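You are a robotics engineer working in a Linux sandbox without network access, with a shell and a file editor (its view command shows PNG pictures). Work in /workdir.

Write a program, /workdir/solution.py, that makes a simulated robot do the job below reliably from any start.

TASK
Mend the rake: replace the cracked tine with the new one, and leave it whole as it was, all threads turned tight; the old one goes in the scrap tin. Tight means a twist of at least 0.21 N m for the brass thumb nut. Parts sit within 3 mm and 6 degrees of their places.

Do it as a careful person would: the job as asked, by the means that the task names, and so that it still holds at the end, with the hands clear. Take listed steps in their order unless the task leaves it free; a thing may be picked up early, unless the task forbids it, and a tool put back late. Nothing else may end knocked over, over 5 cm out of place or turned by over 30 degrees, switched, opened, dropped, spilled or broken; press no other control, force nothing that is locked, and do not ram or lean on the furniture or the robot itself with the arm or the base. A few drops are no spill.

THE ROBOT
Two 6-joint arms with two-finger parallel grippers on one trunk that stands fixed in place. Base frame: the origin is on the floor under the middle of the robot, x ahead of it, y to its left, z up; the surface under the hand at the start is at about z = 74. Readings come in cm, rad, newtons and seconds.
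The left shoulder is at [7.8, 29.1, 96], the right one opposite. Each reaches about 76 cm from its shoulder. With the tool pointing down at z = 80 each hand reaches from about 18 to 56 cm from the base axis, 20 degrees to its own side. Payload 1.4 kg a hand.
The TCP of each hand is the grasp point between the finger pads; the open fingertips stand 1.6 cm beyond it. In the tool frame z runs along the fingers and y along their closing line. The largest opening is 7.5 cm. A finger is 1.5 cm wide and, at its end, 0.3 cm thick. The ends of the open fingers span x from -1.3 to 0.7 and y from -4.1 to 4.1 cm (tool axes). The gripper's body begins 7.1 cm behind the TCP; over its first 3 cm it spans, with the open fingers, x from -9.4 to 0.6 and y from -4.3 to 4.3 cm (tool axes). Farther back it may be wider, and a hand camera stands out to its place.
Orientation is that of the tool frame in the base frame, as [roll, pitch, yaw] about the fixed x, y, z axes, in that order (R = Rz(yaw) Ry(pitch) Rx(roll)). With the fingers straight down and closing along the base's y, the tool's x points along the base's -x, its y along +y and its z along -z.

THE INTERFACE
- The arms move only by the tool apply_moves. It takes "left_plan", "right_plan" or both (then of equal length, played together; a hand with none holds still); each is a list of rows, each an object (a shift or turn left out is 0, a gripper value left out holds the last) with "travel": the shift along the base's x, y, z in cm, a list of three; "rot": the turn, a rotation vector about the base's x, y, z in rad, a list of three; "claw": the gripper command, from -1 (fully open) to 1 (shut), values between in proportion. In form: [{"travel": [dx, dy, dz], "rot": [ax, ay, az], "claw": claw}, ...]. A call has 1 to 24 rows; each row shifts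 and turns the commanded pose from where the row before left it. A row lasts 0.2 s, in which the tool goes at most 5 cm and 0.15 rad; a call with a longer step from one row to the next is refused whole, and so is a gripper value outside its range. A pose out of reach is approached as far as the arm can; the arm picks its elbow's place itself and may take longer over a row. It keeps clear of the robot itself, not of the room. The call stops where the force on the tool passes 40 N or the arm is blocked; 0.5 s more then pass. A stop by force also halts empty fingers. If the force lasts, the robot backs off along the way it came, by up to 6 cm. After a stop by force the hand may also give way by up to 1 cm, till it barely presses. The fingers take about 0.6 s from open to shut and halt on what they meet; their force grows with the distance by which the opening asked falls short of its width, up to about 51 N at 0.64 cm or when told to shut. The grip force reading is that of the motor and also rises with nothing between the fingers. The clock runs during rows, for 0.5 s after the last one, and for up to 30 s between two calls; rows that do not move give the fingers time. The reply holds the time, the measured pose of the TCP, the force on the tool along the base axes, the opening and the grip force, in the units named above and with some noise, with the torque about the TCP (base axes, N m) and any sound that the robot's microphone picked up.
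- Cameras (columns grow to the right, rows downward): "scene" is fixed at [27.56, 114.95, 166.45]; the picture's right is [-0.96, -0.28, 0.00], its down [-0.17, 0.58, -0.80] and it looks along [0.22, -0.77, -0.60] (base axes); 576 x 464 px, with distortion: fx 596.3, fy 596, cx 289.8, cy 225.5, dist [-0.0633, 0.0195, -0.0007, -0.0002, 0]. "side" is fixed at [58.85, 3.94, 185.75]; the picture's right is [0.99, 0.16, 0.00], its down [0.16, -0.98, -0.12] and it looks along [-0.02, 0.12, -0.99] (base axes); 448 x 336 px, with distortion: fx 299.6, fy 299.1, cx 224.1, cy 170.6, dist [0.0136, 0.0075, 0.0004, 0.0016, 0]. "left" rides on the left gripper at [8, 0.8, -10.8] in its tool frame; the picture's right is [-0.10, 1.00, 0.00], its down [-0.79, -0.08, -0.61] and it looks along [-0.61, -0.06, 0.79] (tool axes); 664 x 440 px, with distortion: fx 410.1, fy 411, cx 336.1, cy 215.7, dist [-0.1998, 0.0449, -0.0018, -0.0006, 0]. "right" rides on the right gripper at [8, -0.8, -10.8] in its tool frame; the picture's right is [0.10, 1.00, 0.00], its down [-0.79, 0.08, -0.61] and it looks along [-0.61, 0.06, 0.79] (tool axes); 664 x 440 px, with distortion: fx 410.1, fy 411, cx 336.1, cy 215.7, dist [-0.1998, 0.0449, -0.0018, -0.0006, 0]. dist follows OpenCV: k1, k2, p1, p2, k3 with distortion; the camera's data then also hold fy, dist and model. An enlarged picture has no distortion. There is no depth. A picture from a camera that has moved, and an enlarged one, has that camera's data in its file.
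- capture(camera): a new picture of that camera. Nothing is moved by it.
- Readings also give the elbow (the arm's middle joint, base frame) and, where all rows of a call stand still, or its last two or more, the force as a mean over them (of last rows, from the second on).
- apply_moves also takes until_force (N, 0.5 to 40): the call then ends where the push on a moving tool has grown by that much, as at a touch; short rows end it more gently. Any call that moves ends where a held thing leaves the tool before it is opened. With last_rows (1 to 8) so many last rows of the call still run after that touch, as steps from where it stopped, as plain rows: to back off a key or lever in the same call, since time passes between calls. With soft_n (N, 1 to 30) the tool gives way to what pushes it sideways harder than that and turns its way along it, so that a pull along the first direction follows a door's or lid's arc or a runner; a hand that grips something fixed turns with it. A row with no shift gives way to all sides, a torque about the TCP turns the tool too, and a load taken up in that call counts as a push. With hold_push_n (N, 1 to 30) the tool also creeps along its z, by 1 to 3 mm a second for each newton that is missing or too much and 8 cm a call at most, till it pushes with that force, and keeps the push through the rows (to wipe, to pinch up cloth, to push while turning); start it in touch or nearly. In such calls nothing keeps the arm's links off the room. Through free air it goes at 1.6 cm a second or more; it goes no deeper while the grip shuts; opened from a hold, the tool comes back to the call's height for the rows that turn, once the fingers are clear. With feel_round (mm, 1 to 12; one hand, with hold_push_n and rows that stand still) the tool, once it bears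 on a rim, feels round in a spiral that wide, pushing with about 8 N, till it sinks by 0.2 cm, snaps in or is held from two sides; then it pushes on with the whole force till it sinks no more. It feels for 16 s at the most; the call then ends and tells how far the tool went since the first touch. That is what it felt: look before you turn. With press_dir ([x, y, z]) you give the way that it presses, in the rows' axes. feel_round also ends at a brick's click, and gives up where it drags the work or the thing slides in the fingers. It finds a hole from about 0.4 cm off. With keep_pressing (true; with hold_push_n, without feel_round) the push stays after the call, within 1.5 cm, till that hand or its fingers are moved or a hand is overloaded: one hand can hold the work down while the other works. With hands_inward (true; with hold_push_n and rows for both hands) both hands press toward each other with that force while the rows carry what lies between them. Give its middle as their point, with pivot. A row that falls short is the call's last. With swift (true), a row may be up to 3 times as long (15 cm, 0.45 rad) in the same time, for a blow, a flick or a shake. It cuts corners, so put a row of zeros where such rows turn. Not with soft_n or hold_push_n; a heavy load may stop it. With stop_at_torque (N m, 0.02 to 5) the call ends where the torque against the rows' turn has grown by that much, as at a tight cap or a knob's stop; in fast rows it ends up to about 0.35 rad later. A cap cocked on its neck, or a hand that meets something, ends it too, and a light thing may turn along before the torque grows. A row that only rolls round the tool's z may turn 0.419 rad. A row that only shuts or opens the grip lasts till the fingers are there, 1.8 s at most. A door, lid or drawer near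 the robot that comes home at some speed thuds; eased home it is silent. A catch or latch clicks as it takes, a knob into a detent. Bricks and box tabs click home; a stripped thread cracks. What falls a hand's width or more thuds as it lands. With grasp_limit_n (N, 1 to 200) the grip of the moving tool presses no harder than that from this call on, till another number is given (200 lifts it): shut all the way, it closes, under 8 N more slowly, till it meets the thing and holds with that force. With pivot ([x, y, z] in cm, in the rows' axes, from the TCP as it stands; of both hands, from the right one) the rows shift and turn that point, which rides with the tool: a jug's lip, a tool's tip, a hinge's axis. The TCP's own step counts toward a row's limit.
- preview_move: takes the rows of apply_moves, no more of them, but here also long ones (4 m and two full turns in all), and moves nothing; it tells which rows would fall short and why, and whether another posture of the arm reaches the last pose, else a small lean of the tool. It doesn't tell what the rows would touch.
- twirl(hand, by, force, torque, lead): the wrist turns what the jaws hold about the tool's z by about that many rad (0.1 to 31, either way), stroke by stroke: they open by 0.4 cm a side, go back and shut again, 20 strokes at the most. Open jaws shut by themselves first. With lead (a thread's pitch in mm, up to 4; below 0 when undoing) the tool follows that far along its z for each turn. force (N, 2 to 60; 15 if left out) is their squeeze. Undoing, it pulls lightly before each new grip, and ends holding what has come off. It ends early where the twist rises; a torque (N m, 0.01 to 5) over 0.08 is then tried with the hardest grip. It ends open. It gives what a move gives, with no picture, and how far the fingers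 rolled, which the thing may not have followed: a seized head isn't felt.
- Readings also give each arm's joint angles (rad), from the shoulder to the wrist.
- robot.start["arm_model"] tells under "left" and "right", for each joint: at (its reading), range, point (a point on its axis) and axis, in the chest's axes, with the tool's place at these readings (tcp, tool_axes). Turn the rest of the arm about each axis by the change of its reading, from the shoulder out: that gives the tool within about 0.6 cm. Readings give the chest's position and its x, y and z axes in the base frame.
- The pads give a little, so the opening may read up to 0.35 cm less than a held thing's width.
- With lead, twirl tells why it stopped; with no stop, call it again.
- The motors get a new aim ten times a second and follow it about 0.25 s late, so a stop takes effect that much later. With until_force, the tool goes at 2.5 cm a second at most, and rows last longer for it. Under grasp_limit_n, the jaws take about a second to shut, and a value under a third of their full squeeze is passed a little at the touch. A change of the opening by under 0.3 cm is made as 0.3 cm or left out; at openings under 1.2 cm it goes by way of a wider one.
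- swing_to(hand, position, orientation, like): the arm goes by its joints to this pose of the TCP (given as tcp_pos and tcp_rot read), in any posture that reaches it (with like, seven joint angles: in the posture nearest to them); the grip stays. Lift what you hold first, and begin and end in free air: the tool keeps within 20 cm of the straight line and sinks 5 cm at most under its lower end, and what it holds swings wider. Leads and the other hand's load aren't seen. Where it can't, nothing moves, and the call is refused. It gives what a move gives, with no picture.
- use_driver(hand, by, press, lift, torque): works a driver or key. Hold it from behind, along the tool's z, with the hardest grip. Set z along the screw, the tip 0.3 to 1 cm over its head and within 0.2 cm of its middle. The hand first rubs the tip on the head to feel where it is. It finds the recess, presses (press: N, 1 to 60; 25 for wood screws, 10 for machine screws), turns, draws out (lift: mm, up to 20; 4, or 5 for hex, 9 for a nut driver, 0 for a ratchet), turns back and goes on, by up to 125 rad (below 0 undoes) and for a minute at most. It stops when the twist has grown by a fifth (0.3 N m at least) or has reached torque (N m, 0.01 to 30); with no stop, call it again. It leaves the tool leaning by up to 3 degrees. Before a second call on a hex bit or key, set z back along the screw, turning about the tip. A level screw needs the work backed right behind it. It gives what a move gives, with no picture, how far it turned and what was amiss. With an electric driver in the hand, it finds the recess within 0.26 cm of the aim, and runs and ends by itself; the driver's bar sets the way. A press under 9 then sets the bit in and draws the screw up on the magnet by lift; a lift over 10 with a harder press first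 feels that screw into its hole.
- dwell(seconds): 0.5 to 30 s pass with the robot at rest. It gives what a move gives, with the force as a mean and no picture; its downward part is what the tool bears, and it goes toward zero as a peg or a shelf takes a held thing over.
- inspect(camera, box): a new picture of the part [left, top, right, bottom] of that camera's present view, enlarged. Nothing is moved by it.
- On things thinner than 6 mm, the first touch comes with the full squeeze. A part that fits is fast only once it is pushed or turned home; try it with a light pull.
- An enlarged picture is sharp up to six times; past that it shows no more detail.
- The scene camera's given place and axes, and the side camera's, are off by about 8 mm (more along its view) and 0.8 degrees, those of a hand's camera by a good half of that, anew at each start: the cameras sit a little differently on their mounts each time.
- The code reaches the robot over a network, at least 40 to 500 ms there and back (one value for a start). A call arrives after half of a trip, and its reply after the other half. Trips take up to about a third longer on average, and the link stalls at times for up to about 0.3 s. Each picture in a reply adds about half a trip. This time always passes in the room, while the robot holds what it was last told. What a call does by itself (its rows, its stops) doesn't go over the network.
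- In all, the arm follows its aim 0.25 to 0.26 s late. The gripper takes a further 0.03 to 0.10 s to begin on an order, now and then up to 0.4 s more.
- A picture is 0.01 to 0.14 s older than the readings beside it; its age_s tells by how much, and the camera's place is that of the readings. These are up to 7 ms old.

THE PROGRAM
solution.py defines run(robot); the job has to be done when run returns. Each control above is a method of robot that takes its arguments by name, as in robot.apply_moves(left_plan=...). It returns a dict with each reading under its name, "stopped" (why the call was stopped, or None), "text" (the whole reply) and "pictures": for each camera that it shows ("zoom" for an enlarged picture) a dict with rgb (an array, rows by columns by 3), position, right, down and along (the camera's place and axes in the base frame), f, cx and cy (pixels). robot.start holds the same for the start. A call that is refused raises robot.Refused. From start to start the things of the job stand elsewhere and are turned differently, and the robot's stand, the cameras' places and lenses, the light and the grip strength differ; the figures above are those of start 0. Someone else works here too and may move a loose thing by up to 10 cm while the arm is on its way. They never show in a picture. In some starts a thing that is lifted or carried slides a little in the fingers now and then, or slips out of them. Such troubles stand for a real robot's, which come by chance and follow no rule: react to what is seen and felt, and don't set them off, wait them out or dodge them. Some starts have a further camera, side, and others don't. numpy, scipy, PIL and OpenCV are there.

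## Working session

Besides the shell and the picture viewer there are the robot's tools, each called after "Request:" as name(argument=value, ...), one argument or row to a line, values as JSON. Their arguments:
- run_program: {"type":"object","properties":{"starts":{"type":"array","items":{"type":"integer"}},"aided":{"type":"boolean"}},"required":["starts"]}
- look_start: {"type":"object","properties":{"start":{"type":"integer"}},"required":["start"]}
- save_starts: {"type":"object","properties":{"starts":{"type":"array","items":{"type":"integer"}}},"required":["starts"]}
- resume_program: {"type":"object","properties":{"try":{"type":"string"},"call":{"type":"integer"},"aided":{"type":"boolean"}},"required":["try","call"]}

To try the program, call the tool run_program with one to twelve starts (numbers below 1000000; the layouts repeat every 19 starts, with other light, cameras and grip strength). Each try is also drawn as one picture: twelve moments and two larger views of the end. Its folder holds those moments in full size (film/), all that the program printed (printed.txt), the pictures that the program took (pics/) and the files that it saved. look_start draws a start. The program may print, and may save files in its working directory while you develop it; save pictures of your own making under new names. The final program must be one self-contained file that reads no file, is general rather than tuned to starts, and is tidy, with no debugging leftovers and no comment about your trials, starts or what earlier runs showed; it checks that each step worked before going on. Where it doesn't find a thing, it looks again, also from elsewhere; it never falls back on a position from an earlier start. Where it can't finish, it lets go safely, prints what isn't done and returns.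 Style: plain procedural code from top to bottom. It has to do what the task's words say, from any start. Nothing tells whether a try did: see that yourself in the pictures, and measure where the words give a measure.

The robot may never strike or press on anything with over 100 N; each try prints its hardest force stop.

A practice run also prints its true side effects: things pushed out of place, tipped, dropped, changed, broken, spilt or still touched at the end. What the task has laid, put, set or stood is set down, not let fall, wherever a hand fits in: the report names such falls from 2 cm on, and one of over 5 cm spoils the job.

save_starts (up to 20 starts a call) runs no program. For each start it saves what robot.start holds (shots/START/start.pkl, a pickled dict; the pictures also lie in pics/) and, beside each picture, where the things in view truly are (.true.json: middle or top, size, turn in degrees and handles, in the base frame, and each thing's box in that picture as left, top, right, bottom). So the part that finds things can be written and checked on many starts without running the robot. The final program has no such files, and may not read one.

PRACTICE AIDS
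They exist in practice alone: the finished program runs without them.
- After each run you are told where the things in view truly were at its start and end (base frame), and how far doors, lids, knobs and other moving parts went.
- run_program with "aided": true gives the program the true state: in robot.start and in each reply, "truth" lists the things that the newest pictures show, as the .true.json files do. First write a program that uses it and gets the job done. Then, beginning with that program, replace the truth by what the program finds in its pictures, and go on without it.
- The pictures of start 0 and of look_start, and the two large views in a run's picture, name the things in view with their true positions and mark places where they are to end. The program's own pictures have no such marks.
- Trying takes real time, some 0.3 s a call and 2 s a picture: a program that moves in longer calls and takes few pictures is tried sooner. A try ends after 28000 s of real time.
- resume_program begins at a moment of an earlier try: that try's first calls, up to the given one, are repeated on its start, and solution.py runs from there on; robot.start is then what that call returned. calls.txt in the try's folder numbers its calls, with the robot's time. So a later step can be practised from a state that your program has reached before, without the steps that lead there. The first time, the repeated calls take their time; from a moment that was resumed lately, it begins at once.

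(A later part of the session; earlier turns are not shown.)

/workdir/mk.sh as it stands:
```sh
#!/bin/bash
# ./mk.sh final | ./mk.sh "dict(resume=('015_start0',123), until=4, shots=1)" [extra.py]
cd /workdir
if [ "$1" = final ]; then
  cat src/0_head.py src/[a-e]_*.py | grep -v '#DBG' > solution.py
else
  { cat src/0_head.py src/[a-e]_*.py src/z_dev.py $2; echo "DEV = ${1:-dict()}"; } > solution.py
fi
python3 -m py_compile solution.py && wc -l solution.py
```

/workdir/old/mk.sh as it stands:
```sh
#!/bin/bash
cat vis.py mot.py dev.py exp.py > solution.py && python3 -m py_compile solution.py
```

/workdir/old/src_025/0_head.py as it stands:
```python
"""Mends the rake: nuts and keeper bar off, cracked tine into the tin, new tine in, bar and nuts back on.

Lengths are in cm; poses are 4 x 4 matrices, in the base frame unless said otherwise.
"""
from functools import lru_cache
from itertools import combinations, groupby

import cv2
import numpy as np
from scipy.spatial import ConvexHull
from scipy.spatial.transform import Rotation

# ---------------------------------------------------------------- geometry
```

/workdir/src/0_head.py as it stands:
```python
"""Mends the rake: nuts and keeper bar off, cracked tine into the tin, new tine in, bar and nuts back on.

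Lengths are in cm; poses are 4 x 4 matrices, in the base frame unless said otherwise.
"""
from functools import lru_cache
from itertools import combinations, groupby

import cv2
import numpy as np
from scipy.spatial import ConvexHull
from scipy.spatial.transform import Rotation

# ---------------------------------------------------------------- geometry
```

```bash
cd /workdir && cat src/d_look.py
```

```text
# ---------------------------------------------------------------- looking

def camera_pose(pic):
    T = frame(pic["position"])
    T[:3, :3] = Rotation.from_matrix(np.transpose([pic["right"], pic["down"], pic["along"]])).as_matrix()
    return T


def picture(hand, points=None, margin=0.0):
    """A view through the hand's camera, enlarged round the points if some are given."""
    lens = dict(S["lens"][hand], T=tool(hand) @ S["camera"][hand])
    size, zoom = np.array(lens["rgb"].shape[1::-1]), 1
    if points is not None:
        pixels = project(lens, points)
        border = margin * lens["f"][0] / np.linalg.norm(points.mean(0) - lens["T"][:3, 3])
        zoom = min(5, *size / (np.ptp(pixels, axis=0) + 2 * border))
    if zoom < 1.25:
        pic = call("capture", camera=hand)["pictures"][hand]
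    else:
        half = size / zoom / 2
        middle = np.clip((pixels.min(0) + pixels.max(0)) / 2, half, size - half)
        part = np.r_[middle - half, middle + half].astype(int).tolist()
        pic = call("inspect", camera=hand, box=part)["pictures"]["zoom"]
    return make_view(pic, offset(camera_pose(pic) @ inv(S["mount"][hand]), S["error"][hand]) @ S["camera"][hand])


def own_body(hand, view, but=None):
    """The parts of the hand, and its load, that stand in its camera's view."""
    T, thing = view["T"] @ inv(S["camera"][hand]), held(hand)
    load = [(thing["model"], T @ thing["grip"])] if thing and thing is not but else []
    return [(fingers(round(opening(hand), 1), 0.1) + [PALM], T)] + load


def calibrate(hand):
    """Finds where the camera really sits on the hand, from the outline of the open fingers."""
    model = fingers(opening(hand))
    view = picture(hand, carry(tool(hand), [(x, y, z) for x, z in ((0.6, 1.6), (-2, -1)) for y in (-4.5, 4.5)]), 1.0)
    view["T"] = S["mount"][hand]
    found = fit(view, model + [PALM], np.eye(4), [], [0.4] * 3 + [0.005] * 3, view["T"][:3, 3], 1.2)
    S["camera"][hand] = inv(found["T"]) @ view["T"]
    return found["share"] > 0.6


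def locate(hand):
    """Corrects the hand's pose by what its camera shows of the rake's head and its tines; gives that view."""
    lapse(hand)
    view = picture(hand)
    arm, joints, seen_from = S["arm"][hand], joint_angles(hand), view["T"] @ inv(S["camera"][hand])
    model, others = HEAD, own_body(hand, view)
    for thing in S["things"]:
        if thing["place"] == "rake" and thing["colour"] == "orange":
            model = model + placed(thing["model"], inv(S["rake"]) @ thing["T"])
        elif thing["place"] in ("rake", "loose"):
            others.append((thing["model"], thing["T"]))
    lever, best = levers(arm, joints[None])[0], dict(share=0.45)
    for doubt, least in ((arm["doubt"], 25), (arm["doubt"] + 0.15 * np.diag(OFFSETS ** 2), 80)):
        spread = lever.T @ doubt @ lever
        found = fit(view, model, S["rake"], others, inv(spread), seen_from[:3, 3], 2.5 * np.sqrt(spread.max()))
        note_sight(hand, seen_from, found, np.sqrt(spread.diagonal()))  #DBG
        if found["count"] > least and found["share"] > best["share"] + 0.1:
            best = dict(found, doubt=doubt)
        if found["share"] > 0.75:
            break
    if "T" not in best:
        return view
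    correction, arm["doubt"] = S["rake"] @ inv(best["T"]), best["doubt"]
    learn(hand, joints, difference(seen_from, correction @ seen_from), best["info"])
    return dict(view, T=correction @ view["T"])


def look_at(point, hands, far=False, heading=0):
    """Brings one of the hands' cameras over the point and gives that hand; None if they can't get there."""
    angles = [(yaw, lean) for yaw in range(-90, 91, 15) for lean in (0, 10, 20, 30, 40)]
    poses = [grasp_pose(point, yaw, lean, (-6.2, 0, 21) if far else (-2.4, 0, 13)) for yaw, lean in angles]
    costs = [abs(yaw - heading) / 60 + abs(lean - 10) / 20 for yaw, lean in angles]
    choice = choose(hands, costs, [[T] for T in poses], 7.5, room=1.4)
    if not choice:
        return None
    hand, n = choice
    travel(hand, poses[n])
    if not held(hand) and opening(hand) < 7:
        play(hand, [claw(7.5)])
    return hand


def nearer_first(point):
    return HANDS if point[1] > 0 else HANDS[::-1]


def overviews(near):
    """Views of the bench: first from where the cameras are, then from one place after another."""
    yield picture(S["busy"])
    for camera in S["fixed cameras"]:
        pic = call("capture", camera=camera)["pictures"][camera]
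        yield make_view(pic, camera_pose(pic))
    points = [np.array([x, y, BENCH]) for x in (32, 44, 56) for y in (-28, -10, 10, 28)]
    for point in sorted(points, key=lambda point: np.linalg.norm(point - near)):
        hand = look_at(point, nearer_first(point), far=True)
        if hand:
            yield picture(hand)


def coloured(view, colour):
    """Where the picture has that colour, judged against the colour of the bench."""
    tone = cv2.GaussianBlur(view["tones"], (0, 0), 0.8)
    pixels = project(view, np.mgrid[25:62, -40:40, BENCH:BENCH + 1].reshape(3, -1).T).astype(int)
    wood = tone[tuple(pixels[in_picture(view, pixels)].T[::-1])]
    wood = wood[wood[:, 1] + wood[:, 2] > 0.25]
    light, red, yellow = (tone - np.median(wood if len(wood) > 20 else tone.reshape(-1, 3), 0)).transpose(2, 0, 1)
    return {"orange": (red > 0.3) & (yellow > 0.1) & (light > -0.45), "brass": (yellow > 0.4) & (red < 0.3),
            "red": (red > 0.35) & (yellow < 0.1), "green": red < -0.45,
            "grey": (red < -0.13) & (yellow < -0.25) & (light > -0.35)}[colour].astype(np.uint8)


def blobs(view, kind, known=()):
    """Patches on the bench that have the colour and about the size of that kind of thing."""
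    mask = coloured(view, kind["colour"])
    for solids, T in known:
        mask[cv2.dilate(silhouette(view, solids, T), np.ones((7, 7))) > 0] = 0
    mask = cv2.morphologyEx(cv2.morphologyEx(mask, cv2.MORPH_OPEN, np.ones((2, 2))), cv2.MORPH_CLOSE, np.ones((3, 3)))
    count, labels, stats, centres = cv2.connectedComponentsWithStats(mask)
    found = []
    for n in np.flatnonzero(stats[:, 4] > 8)[1:]:
        spot = on_level(view, centres[n], BENCH + kind["middle"][2])
        area = stats[n, 4] * (np.linalg.norm(spot - view["T"][:3, 3]) / view["f"][0]) ** 2
        if 19 < spot[0] < 70 and abs(spot[1]) < 55 and kind["area"][0] < area < kind["area"][1]:
            found.append(dict(mask=labels == n, centre=centres[n], spot=spot, area=area))
    return sorted(found, key=lambda blob: -blob["area"])


def lookalikes(thing):
    return [(t["model"], t["T"]) for t in S["things"]
            if t is not thing and t["colour"] == thing["colour"] and t["place"] in ("rake", "loose")]


def resting_poses(view, thing, blob):
    """Poses in which the thing could fill the patch: for each way of lying, the best heading and the best opposite."""
    found = []
    for tilt, roll in thing["rests"]:
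        tries = []
        for heading in [0] if thing["spins"] is ROUND and tilt % 180 == 0 else range(0, 360, 10):
            T = at_rest(thing, heading, tilt, roll)
            centre = carry(T, thing["middle"])
            for level in BENCH + np.array([0, 1.8, 4.3]):
                pose = frame(on_level(view, blob["centre"], level + centre[2]) - centre) @ T
                mask = silhouette(view, thing["model"][:2] if thing["seat"] is not None else thing["model"], pose) > 0
                tries.append((np.count_nonzero(mask & blob["mask"]) / np.count_nonzero(mask | blob["mask"]), pose))
        tries.sort(key=lambda t: -t[0])
        found += tries[:1] + [t for t in tries if (tilt or roll) and t[1][:3, 1] @ tries[0][1][:3, 1] < 0][:1]
    return [T for overlap, T in found if overlap > max(0.25, 0.6 * max(t[0] for t in found))]


def measure(hand, thing, guesses, slack, spread, axes=np.eye(3), about=None):
    """The thing's pose near one of the guesses, from a close-up; None if it isn't there."""
    view = picture(hand, np.vstack([carry(T, corners(thing["model"])) for T in guesses]), 0.6 + spread)
    others, turn = own_body(hand, view, thing) + bodies(thing), np.kron(np.eye(2), axes)
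    prior = turn @ np.diag(1 / np.square(slack)) @ turn.T
    fits = [fit(view, thing["model"], T, others, prior, carry(T, about or thing["middle"]), spread) for T in guesses]
    best = max(fits, key=lambda found: found["share"] * (found["count"] > 20))
    return best["T"] if best["share"] > thing["share"] - 0.02 * min(S["troubles"], 5) and best["count"] > 20 else None


def recognise(hand, thing):
    """Looks for the thing on its seat, if it was last near it, and among the patches of its colour."""
    view, T = locate(hand), None
    if thing["seat"] is not None and thing["T"] is not None and off_seat(thing)[0] < 4:
        perches = [raised(thing["seat"], height) for height in np.arange(0, thing["clear"] - 0.8, 0.7)]
        T = measure(hand, thing, perches, [0.2, 0.2, 0.4, 0.08, 0.08, 0.03], 0.7)
    for blob in blobs(view, thing, lookalikes(thing) + own_body(hand, view))[:4]:
        guesses = resting_poses(view, thing, blob) if T is None else []
        if guesses:
            T = measure(hand, thing, guesses, [1.5, 1.5, 1.0] + [0.15 if len(guesses) > 1 else 0.04] * 2 + [0.15], 1.0)
    if T is not None:
        note_pose(thing, T)
    return T is not None


def likely_spots(thing):
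    near = S["rake"][:3, 3]
    if thing["T"] is not None:
        near = np.r_[middle(thing)[:2], BENCH + 1.5]
        yield near
    for view in overviews(near):
        yield from (blob["spot"] for blob in blobs(view, thing, lookalikes(thing))[:4])


def find(thing, hands=None):
    """Finds a thing, where it was last seen or else anywhere on the bench; gives the hand that sees it."""
    thing["place"], looked = "lost", []
    for spot in likely_spots(thing):
        if all(np.linalg.norm(spot - other) > 3 for other in looked):
            looked.append(spot)
            for heading in (0, -45 * np.sign(spot[1])):
                hand = look_at(spot, hands or nearer_first(spot), thing["spins"] is not ROUND, heading)
                if hand and recognise(hand, thing):
                    dbg('found', thing['name'], thing['place'], off_truth(thing))  #DBG
                    return hand
    raise Trouble("the %s is nowhere to be seen" % thing["name"])


def look_again(hand, thing):
    """Measures a thing anew from close by; tells whether it is about where it was."""
    T = measure(hand, thing, [thing["T"]], [0.6, 0.6, 0.4, 0.05, 0.05, 0.06], 0.9)
    if T is None:
        thing["place"] = "lost"
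    else:
        note_pose(thing, T)
    return T is not None


def look_at_load(hand):
    """Measures how the thing lies in the fingers now."""
    thing, T = held(hand), tool(hand)
    for doubt in (1, 3):
        slack = [0.3 * doubt, 0.12, 0.3 * doubt, 0.025, 0.08 * doubt, 0.025]
        found = measure(hand, thing, [T @ thing["grip"]], slack, 0.6 * doubt, T[:3, :3])
        if found is not None:
            thing["grip"] = inv(tool(hand)) @ found
            return True
    return False


def free_spot(hand, thing):
    """A pose on a bare stretch of the bench before the rake, turned so that a hand can get at the thing there."""
    round_ = thing["spins"] is ROUND
    wanted = carry(S["rake"], thing["aside"])
    size = np.ptp(corners(thing["model"]), axis=0)
    size = (size[[size.argmax()] * 2] if round_ else size[1::-1]) + 4.6
    for away in ((0, 0), (-7, 0), (0, 12), (-7, 12), (0, -12), (-7, -12)):
        centre = wanted + (away[0], away[1] * SIDE[hand], 0)
        if not look_at(centre, [hand], far=True):
            continue
        view = locate(hand)
        cells = centre + np.mgrid[-14:14:0.2, -26:26:0.2, 0:1].transpose(1, 2, 3, 0)[:, :, 0]
        pixels, patch = project(view, cells), np.ones((5, 5))
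        tone = cv2.medianBlur(sample(view, "tones", 0.8, pixels), 5)
        rough = cv2.blur((cv2.dilate(tone, patch) - cv2.erode(tone, patch)).max(2), (5, 5))
        view["hidden"] = sum(silhouette(view, *body) for body in bodies() + own_body(hand, view))
        rough[~in_picture(view, pixels) | (sample(view, "hidden", 0.8, pixels) > 0.3) | (cells[..., 0] < 24)] = 1
        worst = cv2.dilate(rough, np.ones((size / 0.2).astype(int)), borderValue=1)
        cost = np.linalg.norm(cells - wanted, axis=2) + 100 * np.maximum(0, worst - 0.2)
        best = np.unravel_index(cost.argmin(), cost.shape)
        dbg('free spot', cells[best], worst[best]); save_map(rough, worst)  #DBG
        if worst[best] < 0.3 + 0.03 * S["troubles"]:
            x, y, _ = cells[best] - S["arm"][hand]["point"][0]
            return frame(cells[best]) @ spin(90 + round_ * np.degrees(np.arctan2(y, x)))
    raise Trouble("there is no room on the bench for the %s" % thing["name"])


def find_block(hand, tine):
    """Places the block in which the tine stands, by its row of dark holes."""
    view, foot = picture(hand), frame(np.r_[tine["T"][:2, 3], BENCH])
    row = [(x, 0, 2) for x in np.arange(3, 17, 1.5)]
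    poses = [foot @ spin(heading) for heading in range(360)]
    light = sample(view, "tones", 1.5, project(view, np.array([carry(T, row) for T in poses])))[..., 0]
    contrast = np.clip(light[:, 1::2] - light[:, ::2], -0.2, 0.2).sum(1)
    dbg('block', contrast.max(), contrast.argmax(), carry(poses[contrast.argmax()], (7.5, 0, 1)), [t['centre'] for t in S.get('truth', []) if t['name'] == 'tine block'])  #DBG
    if contrast.max() > 0.35:
        note_pose(add_thing("tine block", BLOCK), poses[contrast.argmax()])


# ---------------------------------------------------------------- finding the rake

WHOLE_RAKE = sum([placed(NUT["model"], T) for T in NUT_SEATS] + [placed(TINE["model"], T) for T in TINE_SEATS],
                 HEAD + placed(BAR["model"], BAR_SEAT))


def rake_guesses(view):
    """Poses of the rake that pairs of brass nuts, with the green head between them, suggest."""
    nuts = [on_level(view, blob["centre"], BENCH + 5.4) for blob in blobs(view, NUT)[:12]]
    green, ranked = coloured(view, "green"), []
    for a, b in combinations(sorted(nuts, key=lambda p: p[1]), 2):
        T = frame(np.r_[(a + b)[:2] / 2, BENCH]) @ spin(np.degrees(np.arctan2(a[0] - b[0], b[1] - a[1])))
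        if abs(np.linalg.norm(a - b) - 20) < 4:
            ranked.append((green[silhouette(view, HEAD[:2], T) > 0].mean(), T))
    return [T for share, T in sorted(ranked, key=lambda r: -r[0]) if share > 0.05]


def sight_rake(hand, guess):
    """The tool's pose in the rake's axes, seen from that hand's side of it; None if the rake isn't there."""
    for yaw, lean, ahead in ((50, 30, 4), (35, 25, 2), (60, 35, 6)):
        travel(hand, guess @ grasp_pose(4 * UP, -yaw * SIDE[hand], lean, (-ahead, 0, 24)))
        if not calibrate(hand):
            continue
        view = picture(hand)
        for T in rake_guesses(view)[:2]:
            found = fit(view, WHOLE_RAKE, T, own_body(hand, view), [2, 2, 2, 0.07, 0.07, 0.07], T[:3, 3], 1.5)
            if found["share"] > 0.55:
                return dict(seen=inv(found["T"]) @ tool(hand), read=reading(hand), joints=joint_angles(hand),
                            info=found["info"] / 4)
    return None


def find_rake():
    """Places the rake where both hands' views of it agree best with their readings."""
    for view in overviews((45, 0, BENCH)):
        for guess in rake_guesses(view)[:1]:
            sights = [sight_rake(hand, guess) for hand in HANDS]
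            if all(sights):
                seen, read = (np.array([sight[key][:3, 3] for sight in sights]) for key in ("seen", "read"))
                R = spin(np.angle(complex(*(read[0] - read[1])[:2]) / complex(*(seen[0] - seen[1])[:2]), deg=True))
                S["rake"] = frame(np.r_[(read - carry(R, seen)).mean(0)[:2], BENCH]) @ R
                for hand, sight in zip(HANDS, sights):
                    learn(hand, sight["joints"], difference(sight["read"], S["rake"] @ sight["seen"]), sight["info"])
                dbg('rake', S['rake'][:3, 3], np.degrees(turn_of(S['rake'])), [np.r_[e[:3], np.degrees(e[3:])] for e in S['error'].values()])  #DBG
                return
    raise Trouble("the rake is nowhere to be seen")


def face_rake():
    """Brings a hand's camera before the rake's head; gives the hand and its view."""
    hand = look_at(carry(S["rake"], (0, 0, 5)), sorted(HANDS[::-1], key=lambda hand: bool(held(hand))))
    if not hand:
        raise Trouble("no hand gets to the rake")
    return hand, locate(hand)


def orange_tines():
    """For each hole of the head, whether a sound, orange tine stands in it."""
    view = face_rake()[1]
    view["orange"] = coloured(view, "orange")
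    shafts = carry(S["rake"], [[(0, y, z) for z in np.linspace(5, 8.5, 12)] for y in HOLES])
    return sample(view, "orange", 0.8, project(view, shafts)).mean(1) > 0.4


def check_tines():
    """Measures how each of the tines in the head stands, and finds those that have left it."""
    hand = face_rake()[0]
    for tine in S["tines"]:
        if tine["place"] == "rake":
            leaning = [nudged(tine["seat"], np.array([0, 0, 0.3, x, y, 0]), carry(tine["seat"], (0, 0, 1.2)))
                       for x in (-0.2, 0.2) for y in (-0.2, 0.2)]
            for guesses in ([tine["seat"]], leaning):
                T = measure(hand, tine, guesses, [0.1, 0.1, 0.2, 0.1, 0.1, 0.02], 0.9, about=(0, 0, 1.2))
                if T is not None:
                    note_pose(tine, T)
                    break
            else:
                tine["place"] = "lost"
            dbg('   tine', tine['place'], seated(tine), off_truth(tine))  #DBG
            if seated(tine):
                tine["T"] = tine["seat"]
    find_lost()


def find_lost():
    for thing in S["things"]:
        if thing["place"] == "lost":
            find(thing)
```

```bash
cd /workdir && cat src/e_job.py
```

```text
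# ---------------------------------------------------------------- taking and placing

# Where to try next when a part catches on a rim: along the camera's line of sight, and across it.
ASIDES = [(0, 0), (-0.15, 0), (0.15, 0), (0, 0.15), (0, -0.15), (-0.25, 0.2), (0.25, -0.2), (-0.25, -0.2), (0.25, 0.2)]


def backed(T):
    return T @ frame((0, 0, -4))


def reach_for(hand, thing, way):
    """Brings the open fingers round the thing; way is the tool's pose in its axes."""
    play(hand, [claw(thing["open"])])
    travel(hand, backed(thing["T"] @ way))
    locate(hand)
    if not look_again(hand, thing):
        raise Trouble("the %s is not where it was" % thing["name"])
    goal = thing["T"] @ way
    home_in(hand, backed(goal), within=0.15, tries=5)
    shift(hand, 4 * goal[:3, 2], 0.7)
    home_in(hand, goal)
    show(hand, 'reached', thing['name'], miss(hand, goal, np.zeros(3)), off_truth(thing))  #DBG


def grip(hand, thing):
    play(hand, [claw(thing["shut"])], grasp_limit_n=200)
    if abs(opening(hand) - thing["width"]) > 0.4:
        thing["place"] = "lost"
        play(hand, [claw(thing["open"])])
        raise Trouble("the fingers missed the %s" % thing["name"])


def note_grip(hand, thing):
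    """Records how the thing lies between the fingers, which have centred it and squared it up."""
    T = inv(tool(hand)) @ thing["T"]
    at = carry(T, thing["middle"]) * (1, 0, 1)
    thing.update(place=hand, grip=frame(at) @ tip(np.degrees(np.arctan2(T[0, 2], T[2, 2]))) @ frame(-np.array(thing["middle"])))


def lift(hand, height):
    """Raises the load straight up, in steps that make good what it pulls the tool aside."""
    thing, goal = held(hand), raised(tool(hand), height)
    for _ in range(int(height) + 8):
        x = difference(tool(hand), goal)
        if x[2] < 0.25:
            return
        steer(hand, np.r_[0.8 * x[:2], min(1.0, x[2] + 0.15), 0.5 * x[3:]])
        show(hand, '  lift', x[:3], np.degrees(x[3:]), off_truth(held(hand)))  #DBG
    let_go(hand)
    raise Trouble("the %s does not come up" % thing["name"])


def rise_needed(thing):
    """How far the thing has to be lifted to be free of what is round it."""
    sideways, upward = off_seat(thing)
    return max(2.3, thing["clear"] - upward if sideways < thing["play"] else 0)


def take(thing):
    """Picks the thing up, with the hand and the grip that suit it best."""
    ways = [(cost, angle, way) for angle in thing["spins"] for cost, way in thing["grips"]]
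    poses = [thing["T"] @ spin(angle) @ way for cost, angle, way in ways]
    ways, poses = zip(*[(way, T) for way, T in zip(ways, poses) if T[2, 2] < -0.4 and abs(T[2, 1]) < 0.75])
    costs = [way[0] + 10 * max(0, abs(T[2, 1]) - 0.09) for way, T in zip(ways, poses)]
    options = [[T, backed(T), raised(T, rise_needed(thing))] for T in poses]
    choice = choose(thing["hands"], costs, options, thing["open"], thing, 0.45)
    if not choice:
        thing["place"] = "lost"
        raise Trouble("no hand gets hold of the %s" % thing["name"])
    hand, (cost, angle, way) = choice[0], ways[choice[1]]
    dbg('take', thing['name'], hand, cost, angles(poses[choice[1]]))  #DBG
    thing["T"] = thing["T"] @ spin(angle)
    reach_for(hand, thing, way)
    grip(hand, thing)
    note_grip(hand, thing)
    lift(hand, rise_needed(thing))


def let_go(hand):
    """Opens the fingers, draws them back and looks where the thing has come to rest."""
    thing = held(hand)
    relax(hand)
    thing.update(place="lost", T=tool(hand) @ thing["grip"])
    show(hand, 'letting go', off_truth(thing))  #DBG
    play(hand, [claw(thing["open"])] + STILL)
    shift(hand, -4.5 * tool(hand)[:3, 2])
    if not look_again(hand, thing):
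        find(thing)
    show(hand, 'let go', thing['place'], off_truth(thing))  #DBG


def put_down(hand, spot):
    """Lays the load down about along the spot's x axis, as near to its best way of lying as the hand can bring it."""
    thing = held(hand)
    lays = [(cost + 3 * abs(np.sin(np.radians(heading))), spot @ at_rest(thing, heading, sign * tilt))
            for heading in thing["spins"] if abs(np.sin(np.radians(heading))) < 0.55
            for tilt, cost in thing["lays"].items() for sign in (-1, 1)]
    options = [[T @ inv(thing["grip"]), backed(T @ inv(thing["grip"])), raised(T, 4) @ inv(thing["grip"])] for _, T in lays]
    choice = choose([hand], [cost for cost, T in lays], options, thing["open"], thing, 0.8)
    if not choice:
        thing["spot"] = None
        raise Trouble("the hand cannot put the %s down there" % thing["name"])
    T = lays[choice[1]][1]
    dbg('lay', lays[choice[1]][0], angles(options[choice[1]][0]))  #DBG
    travel(hand, raised(T, 4) @ inv(thing["grip"]))
    look_at_load(hand)
    home_in(hand, raised(T, 3.5) @ inv(thing["grip"]), within=0.3, angle=0.06, tries=4)
    lower(hand, T @ inv(thing["grip"]), carry(thing["grip"], thing["middle"]))
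    let_go(hand)


def put_aside(thing):
    """Puts the thing that a hand holds on the bench."""
    hand = thing["place"]
    if thing.get("spot") is None:
        thing["spot"] = free_spot(hand, thing)
    put_down(hand, thing["spot"])
    thing["spot"] = None


def in_front(by):
    return -by * S["rake"][:3, 0]


def seat_for(hand):
    """The load's seat, turned so that the hand can bring it there and see the rake meanwhile; None if it can't."""
    thing = held(hand)
    seats = [thing["seat"] @ spin(angle) for angle in thing["spins"]]
    options = [[frame(aside) @ T @ inv(thing["grip"]) for aside in (0.4 * UP, thing["clear"] * UP,
                                                                   thing["clear"] * UP + in_front(4.5))] for T in seats]
    costs = [3 * np.arccos(np.clip(poses[0][:3, 1] @ S["rake"][:3, 1], -1, 1)) for poses in options]
    choice = choose([hand], costs, options, thing["open"], thing, 0.3)
    return choice and seats[choice[1]]


def fetch(thing):
    """Gets the thing into a hand that can bring it to its seat, if need be by laying it down and gripping it anew."""
    for _ in range(4):
        if thing["place"] not in HANDS:
            take(thing)
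        hand = thing["place"]
        T = seat_for(hand)
        if T is not None:
            return hand, T
        put_aside(thing)
    raise Trouble("the %s cannot be turned the right way" % thing["name"])


def hover(hand, T, angle):
    """Looks how the load lies in the fingers and brings it to the pose T; tells whether it was made out."""
    thing, seen = held(hand), look_at_load(hand)
    show(hand, 'hover', seen, off_truth(thing))  #DBG
    home_in(hand, T @ inv(thing["grip"]), thing["grip"][:3, 3], angle=angle)
    return seen


def line_up(hand, T, angle):
    """Brings the load to the pose T over the rake, by way of a place in front of it that gives a good view."""
    thing, before = held(hand), frame(in_front(4.5)) @ T
    travel(hand, before @ inv(thing["grip"]))
    locate(hand)
    if not hover(hand, before, angle):
        put_aside(thing)
        raise Trouble("the %s does not lie in the fingers as it should" % thing["name"])
    shift(hand, -in_front(4.5))
    locate(hand)
    hover(hand, T, angle)


def sink_in(hand, T, enough, angle):
    """Lowers the load to within that much of its pose T; where it catches, lifts it and tries a little aside."""
    thing = held(hand)
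    for n, aside in enumerate(ASIDES):
        across = tool(hand)[:3, 1]
        aim = frame(aside[0] * np.cross(across, UP) + aside[1] * across) @ T
        if n:
            lift(hand, 0.9)
            hover(hand, raised(aim, left + 0.6), angle)
        left = lower(hand, aim @ inv(thing["grip"]), thing["grip"][:3, 3], fine=True)
        show(hand, 'sunk', aside, left, miss(hand, T @ inv(thing['grip']), thing['grip'][:3, 3]), off_truth(thing))  #DBG
        if left < enough:
            return
    raise Trouble("the %s does not go into its place" % thing["name"])


def put_on(thing, height, enough, angle=0.02):
    """Fetches the thing and sets it on the rake, at that height over its seat."""
    hand, T = fetch(thing)
    dbg('put on', thing['name'], hand, angles(T @ inv(thing['grip'])))  #DBG
    line_up(hand, raised(T, thing["clear"] - 0.2), angle)
    sink_in(hand, raised(T, height), enough, angle)
    let_go(hand)
    if thing["place"] != "rake":
        raise Trouble("the %s has not stayed on the rake" % thing["name"])


def take_off(thing, loosen=take):
    """Gets the thing off the rake, or off whatever it has fallen on, and onto the bench."""
    if thing["place"] not in HANDS and middle(thing)[2] > BENCH + thing["middle"][2] + 0.8:
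        thing["spot"] = free_spot(thing["hands"][0], thing)
        (loosen if thing["place"] == "rake" else take)(thing)
    if thing["place"] in HANDS:
        put_aside(thing)


# ---------------------------------------------------------------- the nuts

# Twist (N m) to aim for, and the least that will do: the 0.21 asked for plus the wrist's friction in the reading.
TWIST, LEAST_TWIST = 0.46, 0.36


def sweep(hand, nut, way):
    """The longest run of headings through which the hand, holding it that way, can turn the nut on its stud."""
    yaws = np.arange(-140, 141, 7)
    poses = np.array([nut["seat"] @ spin(yaw) @ way for yaw in yaws])
    margins, points = np.minimum(solve(hand, poses)[1], solve(hand, backed(poses))[1]), obstacles(nut)
    good = {yaw: margin > 0.1 and clearance(hand_model(nut["open"]), [raised(T, 0.3)], points, BENCH) > 0.3
            for yaw, T, margin in zip(yaws, poses, margins)}
    run = max((list(run) for fine, run in groupby(yaws, good.get) if fine), key=len, default=[])
    spare = max(0, len(run) - 17) // 2
    return run[spare:len(run) - spare]


def reach_round(nut, clockwise):
    """Brings a hand round the nut on its stud; gives the hand, its grip and the headings of its strokes."""
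    plans = [(hand, lean, sweep(hand, nut, nut_way(lean))) for hand in HANDS for lean in (20, 25, 30)]
    hand, lean, yaws = max(plans, key=lambda plan: len(plan[2]) - plan[1] / 4)
    if len(yaws) < 6:
        raise Trouble("no hand can turn the %s" % nut["name"])
    dbg('strokes', hand, lean, yaws[0], yaws[-1])  #DBG
    nut["T"] = raised(nut["seat"], off_seat(nut)[1])
    reach_for(hand, nut, spin(min(yaws, key=abs)) @ nut_way(lean))
    gauge(hand, nut)
    return hand, nut_way(lean), yaws[::-1] if clockwise else yaws


def gauge(hand, nut):
    """Measures how high the nut stands on its stud."""
    locate(hand)
    T = measure(hand, nut, [nut["T"]], [0.1, 0.1, 0.4, 0.03, 0.03, 0.02], 0.5)
    if T is None:
        nut["place"] = "lost"
        raise Trouble("the %s is not on its stud" % nut["name"])
    nut.update(place="rake", T=raised(nut["seat"], max(0, T[2, 3] - nut["seat"][2, 3])))
    dbg('   gauge', T[:3, 3] - nut['seat'][:3, 3], off_truth(nut))  #DBG
    return off_seat(nut)[1]


def stroke(hand, nut, way, to):
    """Rows that swing the hand round the nut's axis to that heading."""
    turn = inv(nut["T"]) @ offset(S["aim"][hand], S["error"][hand]) @ inv(way)
    now = np.degrees(np.arctan2(turn[1, 0], turn[0, 0]))
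    yaws = np.linspace(now, to, int(abs(to - now) / 7.5) + 2)
    return rows_along(as_read(hand, [nut["T"] @ spin(yaw) @ way for yaw in yaws]))


def swing_back(hand, nut, way, yaw):
    play(hand, [claw(nut["open"])] + stroke(hand, nut, way, yaw) + STILL)


def grip_nut(hand, nut, way, yaw):
    home_in(hand, nut["T"] @ spin(yaw) @ way, within=0.15, angle=0.05, tries=4)
    grip(hand, nut)


def comes_up(hand):
    """Pulls lightly on what the fingers hold and tells whether it is free."""
    before, pull = reading(hand)[2, 3], (2.4 - lead(hand)[2]) * UP
    play(hand, rows_along([np.eye(4), frame(pull)], 0.7) + STILL)
    rise = reading(hand)[2, 3] - before
    dbg('     pull', rise)  #DBG
    if rise < 0.55:
        shift(hand, -pull)
    return rise >= 0.55


def unscrew(nut):
    hand, way, yaws = reach_round(nut, clockwise=False)
    for n in range(60):
        swing_back(hand, nut, way, yaws[0])
        if n % 4 == 3:
            gauge(hand, nut)
        grip_nut(hand, nut, way, yaws[0])
        note_grip(hand, nut)
        nut["place"] = "rake"
        play(hand, stroke(hand, nut, way, yaws[-1]))
        show(hand, ' stroke %d' % n, off_truth(nut))  #DBG
        if off_seat(nut)[1] > THREAD - 0.3 and comes_up(hand):
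            nut.update(place=hand, T=tool(hand) @ nut["grip"])
            return lift(hand, nut["clear"] - off_seat(nut)[1])
    raise Trouble("the %s does not come off" % nut["name"])


def pull_tight(hand, nut, way, yaws):
    """Turns the gripped nut on in small steps till it is tight; gives the greatest twist that was read."""
    twist = 0.0
    for yaw in np.arange(yaws[0], max(yaws[-1], yaws[0] - 45), -4)[1:]:
        twist = max(twist, play(hand, stroke(hand, nut, way, yaw) + 2 * STILL)[hand + "_torque"][2])
        show(hand, '  tighten', yaw, twist)  #DBG
        if twist > TWIST:
            break
    return twist


def screw_down(nut):
    """Turns the nut down its stud and pulls it tight; tells whether it went down."""
    hand, way, yaws = reach_round(nut, clockwise=True)
    height, snug, twists = off_seat(nut)[1], False, []
    for n in range(60):
        swing_back(hand, nut, way, yaws[0])
        if n % 3 == 2 or snug:
            height = gauge(hand, nut)
        tight = height < 0.3 and max(twists, default=0) > (TWIST if len(twists) < 4 else LEAST_TWIST)
        if tight or (n > 10 and height > THREAD - 0.15):
            dbg('tight', twists, off_truth(nut))  #DBG
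            shift(hand, 3 * UP)
            return tight
        grip_nut(hand, nut, way, yaws[0])
        if snug and height < 0.3:
            twists.append(pull_tight(hand, nut, way, yaws))
        else:
            if height > THREAD - 0.15:
                steer(hand, np.r_[0, 0, -0.7 - lead(hand)[2], 0, 0, 0])
            snug = play(hand, stroke(hand, nut, way, yaws[-1]), stop_at_torque=0.2)["stopped"]
        show(hand, ' stroke %d' % n, off_truth(nut))  #DBG
    raise Trouble("the %s does not get tight" % nut["name"])


def put_nut_on(nut):
    if nut["place"] != "rake":
        put_on(nut, THREAD, 0.25)
    keep()  #DBG
    if not screw_down(nut):
        unscrew(nut)
        raise Trouble("the thread of the %s does not take" % nut["name"])


# ---------------------------------------------------------------- the tines and the keeper bar

def in_tin(tine, tin):
    return tine["place"] == "loose" and (np.abs(carry(inv(tin["T"]), middle(tine))) < (7, 4, 2.5)).all()


def scrap(tine, tin):
    if tine["place"] == "rake":
        check_tines()
    if not in_tin(tine, tin):
        if tine["place"] not in HANDS:
            take(tine)
        hand = tine["place"]
        if not (look_at(middle(tin), [hand]) and look_again(hand, tin)):
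            find(tin)
        put_down(hand, raised(tin["T"], 0.4))
    look_again(find(tine), tin) or find(tin)
    if not in_tin(tine, tin):
        raise Trouble("the cracked tine is not in the tin")


def set_tines():
    """Sees to it that a sound tine stands straight in each hole."""
    for tine in sorted(S["tines"], key=lambda tine: (tine["place"] not in HANDS, tine["place"] != "rake")):
        if tine["colour"] == "orange" and not seated(tine):
            put_on(tine, 0, 0.5)
    check_tines()
    if not all(seated(tine) for tine in S["tines"] if tine["colour"] == "orange"):
        raise Trouble("not every tine stands straight")


def put_bar_on(bar):
    if S["troubles"] and not seated(bar):
        take_off(bar)
        check_tines()
        set_tines()
    if not seated(bar):
        put_on(bar, 0, 0.5, 0.008)
    if not seated(bar):
        raise Trouble("the keeper bar is not down on its seat")
    bar["T"] = bar["seat"]


# ---------------------------------------------------------------- the job

def survey():
    S["rake"], S["things"] = None, []
    find_rake()
    S["bar"] = add_thing("keeper bar", dict(BAR, hands=HANDS, aside=(-14, 10, 0)), BAR_SEAT)
    S["nuts"] = [add_thing(hands[0] + " nut", dict(NUT, hands=hands, aside=(-9, seat[1, 3], 0)), seat)
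                 for hands, seat in zip((HANDS[::-1], HANDS), NUT_SEATS)]
    tine = dict(TINE, hands=HANDS[::-1], aside=(-17, -12, 0))
    S["tines"] = [add_thing("tine", tine, seat) for seat in TINE_SEATS]
    cracked = np.flatnonzero(~orange_tines())
    if len(cracked) != 1:
        raise Trouble("it is not clear which tine is cracked")
    S["cracked tine"] = S["tines"][cracked[0]]
    S["cracked tine"].update(CRACKED_TINE, name="cracked tine")
    S["tines"].append(add_thing("new tine", tine, TINE_SEATS[cracked[0]], "lost"))
    find_block(find(S["tines"][-1]), S["tines"][-1])
    S["tin"] = add_thing("scrap tin", TIN)
    find(S["tin"])


def check_result():
    hand = face_rake()[0]
    for thing in [S["bar"], *S["nuts"], *S["tines"]]:
        if thing is not S["cracked tine"] and not (look_again(hand, thing) and seated(thing)):
            raise Trouble("the %s is not seen in its place" % thing["name"])
    scrap(S["cracked tine"], S["tin"])


def back_off():
    """Gets the hand that was at work, and what it holds, clear of the rake."""
    hand = S["busy"]
    thing = held(hand)
    if thing:
        thing["T"] = tool(hand) @ thing["grip"]
        return lift(hand, rise_needed(thing))
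    if S["now"][hand + "_finger_force"] > 10:
        play(hand, [claw(opening(hand) + 1.0)])
    shift(hand, -3 * tool(hand)[:3, 2])


def attempt(step, tries=8):
    """Does the step, and after a trouble takes stock and goes on with it; gives the last trouble if it fails."""
    for S["troubles"] in range(tries):
        try:
            if S["troubles"]:
                back_off()
                find_lost()
            return step()
        except Trouble as trouble:
            last = trouble
            dbg('TROUBLE', trouble); on_trouble()  #DBG
    return last


def withdraw():
    for hand in HANDS:
        if held(hand):
            put_aside(held(hand))
    for hand in HANDS:
        park(hand)


def begin(robot):
    start = robot.start
    S.update(robot=robot, now=start, rake=None, things=[], busy="right", dice=np.random.default_rng(1),
             aim={}, arm={}, mount={}, camera={}, lens={})
    S["fixed cameras"] = [camera for camera in start["pictures"] if camera not in HANDS]
    for hand in HANDS:
        pic = start["pictures"][hand]
        S["aim"][hand], S["arm"][hand] = reading(hand), arm_of(start, hand)
        S["mount"][hand] = S["camera"][hand] = inv(reading(hand)) @ camera_pose(pic)
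        S["lens"][hand] = make_view(pic, np.eye(4))
    note_errors()


def run(robot):
    steps = [("find the rake, the new tine and the tin", survey),
             ("take the right nut off", lambda: take_off(S["nuts"][0], unscrew)),
             ("take the left nut off", lambda: take_off(S["nuts"][1], unscrew)),
             ("take the keeper bar off", lambda: take_off(S["bar"])),
             ("put the cracked tine in the tin", lambda: scrap(S["cracked tine"], S["tin"])),
             ("set the new tine in", set_tines),
             ("put the keeper bar back", lambda: put_bar_on(S["bar"])),
             ("screw the left nut tight", lambda: put_nut_on(S["nuts"][1])),
             ("screw the right nut tight", lambda: put_nut_on(S["nuts"][0])),
             ("check the result", check_result)]
    begin(robot)
    for n, (what, step) in enumerate(steps):
        if skip_step(n, what): continue  #DBG
        trouble = attempt(step)
        if trouble:
            print("Not done (%s): %s." % (trouble, "; ".join(what for what, step in steps[n:])))
            break
    trouble = attempt(withdraw, 3)
    if trouble:
        print("The hands are not clear (%s)." % trouble)
```

```bash
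cd /workdir && cat src/z_dev.py; cat sm.sh lg.sh ed.py
```

```text
# ---- development aids
import pickle, os, sys, time
np.set_printoptions(precision=2, suppress=True, linewidth=250)
LOG = open('log.txt', 'w')
def fmt(a):
    if isinstance(a, (float, np.floating)): return '%.2f' % a
    if isinstance(a, (list, tuple)): return '(' + ' '.join(fmt(x) for x in a) + ')'
    if isinstance(a, np.ndarray): return '[' + ' '.join('%.2f' % x for x in a.ravel()) + ']'
    return str(a)
def dbg(*a):
    print(' '.join(fmt(x) for x in a), file=LOG); LOG.flush()
CNT = [0]
def overlay(tag, view, found=None):
    CNT[0] += 1
    img = view['rgb'][..., ::-1].copy()
    if found is not None and 'rim' in found:
        u = project(view, carry(found['T'], found['rim']['at']))
        for p, m in zip(u, found['met']):
            cv2.circle(img, (int(p[0]*16), int(p[1]*16)), 12, (255,255,0) if m else (255,0,255), -1, cv2.LINE_AA, 4)
    cv2.imwrite('n%03d_%s.jpg' % (CNT[0], tag.replace(' ','_')), img)
    if found is not None:
        dbg('      [%d %s] share %.2f n %d x' % (CNT[0], tag, found['share'], found['count']), found['x'][:3], np.degrees(found['x'][3:]))
_fit = fit
SHOTS = []
def fit(view, solids, T0, *a, **k):
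    found = _fit(view, solids, T0, *a, **k)
    f = sys._getframe(1)
    while f.f_code.co_name in ('measure', '<listcomp>'): f = f.f_back
    overlay(f.f_code.co_name, view, found)
    if DEV.get('shots'):
        pickle.dump(dict(tag=f.f_code.co_name, solids=solids, T0=T0, args=a, T=found['T'], truth=S.get('truth'), view={k: view[k] for k in ('T','f','c','dist','rgb')}), open('s%03d.pkl' % CNT[0], 'wb'))
    return found
def save_map(rough, worst):
    CNT[0] += 1
    cv2.imwrite('n%03d_map.jpg' % CNT[0], np.vstack([cv2.applyColorMap(np.clip(m[::-1, ::-1]*600,0,255).astype(np.uint8), cv2.COLORMAP_JET) for m in (rough, worst)]))
def angles(T):
    return T[:3, 3], 'yaw', np.degrees(np.arctan2(-T[0, 1], T[1, 1])), 'lean', np.degrees(np.arccos(-T[2, 2]))
TRUE = {'right nut': ('brass thumb nut', .85), 'left nut': ('brass thumb nut', .85), 'new tine': ('tine', 4), 'tine': ('tine', 4), 'cracked tine': ('cracked tine', 4), 'keeper bar': ('keeper bar', .4), 'scrap tin': ('scrap tin', 1.5)}
def off_truth(thing):
    if not thing or not S.get('truth'): return ''
    name, z = TRUE[thing['name']]
    T = tool(thing['place']) @ thing['grip'] if thing['place'] in HANDS else thing['T']
    c = carry(T, (0, 0, z))
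    ts = [t for t in S['truth'] if t['name'] == name]
    if not ts: return 'unseen'
    t = min(ts, key=lambda t: np.linalg.norm(np.array(t['centre']) - c))
    if S.get('true rake') is not None and S['rake'] is not None:
        c = carry(S['true rake'] @ inv(S['rake']), c)
    return '{true %s yaw %s tilt %s err %s tilt %.0f age %d}' % (t['centre'], t['yaw'], t['tilt'], fmt(c - t['centre']), np.degrees(np.arccos(min(1, T[2, 2]))), S['calls'] - S['truth at'])
_call = call
def dropped(k):
    """Fault injection: opens the fingers somewhere along the rows."""
    hand = 'left' if 'left_plan' in k else 'right'
    thing, rows = held(hand), k[hand + '_plan']
    if not thing or not DEV.get('drop') or S.get('drops', 0) >= DEV.get('most', 3): return None
    if DEV.get('only') and not any(o in thing['name'] for o in DEV['only']): return None
    for i, row in enumerate(rows):
        way = np.linalg.norm(row['travel'])
        if RNG.random() < DEV['drop'] * min(way, 1.5) / (60 if 'bar' in thing['name'] else 30): break
    else: return None
    S['drops'] = S.get('drops', 0) + 1
    part = [dict(r) for r in rows[:i + 3]]
    part[i].update(claw(thing['width'] + 1.0))
    r = _call('apply_moves', **{hand + '_plan': part})
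    aim = S['aim'][hand]
    for row in part: aim = offset(aim, np.r_[row['travel'], row['rot']])
    x = difference(aim, reading(hand))
    r = _call('apply_moves', **{hand + '_plan': [dict(travel=x[:3].round(2).tolist(), rot=x[3:].round(3).tolist(), **claw(thing['shut'])), {}, {}]})
    S['calls'] += 1
    dbg('INJECTED DROP', thing['name'], carry(tool(hand) @ thing['grip'], thing['middle']), opening(hand))
    return dict(r, stopped='the held thing left the tool')
def call(name, **k):
    r = (name == 'apply_moves' and dropped(k)) or _call(name, **k)
    S['calls'] = S.get('calls', 0) + 1
    if r.get('truth') and r.get('pictures'): S['truth'], S['truth at'] = r['truth'], S['calls']
    extra = [l for l in r['text'].split('\n') if 'left_tcp_pos' in r and not l.startswith(('left_','right_','chest','time_s','left joints','right joints', 'stops so far'))]
    if extra or r['stopped']: dbg('   call', S['calls'], name, r['stopped'], [e for e in extra if e != r['stopped']])
    return r
RNG = np.random.default_rng()
def show(hand, tag='', *more):
    r = S['now']
    if DEV.get('peek') and S.get('truth') and not tag.startswith('  '):
        pass
    dbg(tag, 'c%d t%.0f' % (S.get('calls',0), r['time_s']), tool(hand)[:3,3], 'lead', lead(hand)[:3], 'F', r[hand+'_contact_force'], 'Tz', r[hand+'_torque'][2], 'w', opening(hand), '%.0fN' % r[hand+'_finger_force'], *more)
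def keep():
    dbg('KEEP at call', S.get('calls', 0), 'cpu %.0f' % time.process_time())
    pickle.dump({k: v for k, v in S.items() if k not in ('robot', 'trouble')}, open('state%d.pkl' % S.get('calls', 0), 'wb'))
SIGHTS = []
def note_sight(hand, seen_from, found, doubt):
    SIGHTS.append(dict(hand=hand, read=reading(hand), joints=S['now'][hand + '_joint angles'], before=S['error'][hand].copy(), true=S['rake'] @ inv(found['T']) @ seen_from,
        info=found['info'], share=found['share'], count=found['count'], doubt=doubt, load=(held(hand) or {}).get('name'), arm=S['arm'][hand], lead=lead(hand), n=CNT[0], force=S['now'][hand + '_contact_force']))
    pass
def on_trouble():
    keep()
_begin = begin
def begin(robot):
    if DEV.get('resume'):
        S.update(pickle.load(open('/workdir/runs/%s/state%d.pkl' % DEV['resume'], 'rb')))
        S['robot'] = robot
        for t in S['things']:
            t.update({'right nut': NUT, 'left nut': NUT, 'new tine': TINE, 'tine': TINE, 'cracked tine': CRACKED_TINE, 'keeper bar': BAR, 'scrap tin': TIN, 'tine block': BLOCK}[t['name']])
        S['drops'] = 0
        return
    _begin(robot)
    S['troubles'] = 0
    S['calls'] = 0
    if robot.start.get('truth'):
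        S['truth'], S['truth at'] = robot.start['truth'], 0
        S['true rake'] = frame((49.5, [t for t in S['truth'] if t['name'] == 'keeper bar'][0]['centre'][1], 74))
def skip_step(n, what):
    if n < S.get('step', 0) or n >= DEV.get('until', 99):
        if n == DEV.get('until', 99): S['step'] = n; keep()
        return True
    S['step'] = n
    dbg('=====', what); keep()
    return False
def peek(hand, tag, thing=None):
    thing = thing or held(hand)
    v = picture(hand, carry(tool(hand), [(-2,-2,-1),(2,2,3)]), 0.5); overlay(tag, v)
    show(hand, tag, off_truth(thing))
#!/bin/bash
# ./sm.sh RUN : events only
for d in /workdir/runs/$1*; do echo "#### $d"; grep "TROUBLE\|^INJECTED\|^found\|^block\|^put on\|=====\|   call\|^tight\|^sunk\|^rake\|^lay \|^take\|^strokes" $d/log.txt | grep -v "torque grew" | sed 's/ lead.*[0-9]N//; s/{true.*//; s/; the commanded.*//' | uniq | cut -c1-${W:-150}; done
#!/bin/bash
# ./lg.sh RUN [grep -v pattern] : compact log
sed 's/ yaw [-0-9.]* tilt/ tilt/; s/ age 0}/}/' /workdir/runs/$1*/log.txt | grep -v "${2:-    lower\|   home\|  lift\|stroke \|pull}" | cut -c1-${W:-200}
def sub(p, a, b, new):
    p='/workdir/src/'+p; s=open(p).read(); i=s.index(a); j=s.index(b,i) if b else len(s)
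    open(p,'w').write(s[:i]+new+s[j:])
def rep(p,a,b):
    p='/workdir/src/'+p; s=open(p).read(); assert a in s, a
    open(p,'w').write(s.replace(a,b))
```

```bash
cd /workdir && ./mk.sh "dict(shots=0)"
```

```text
1735 solution.py
```

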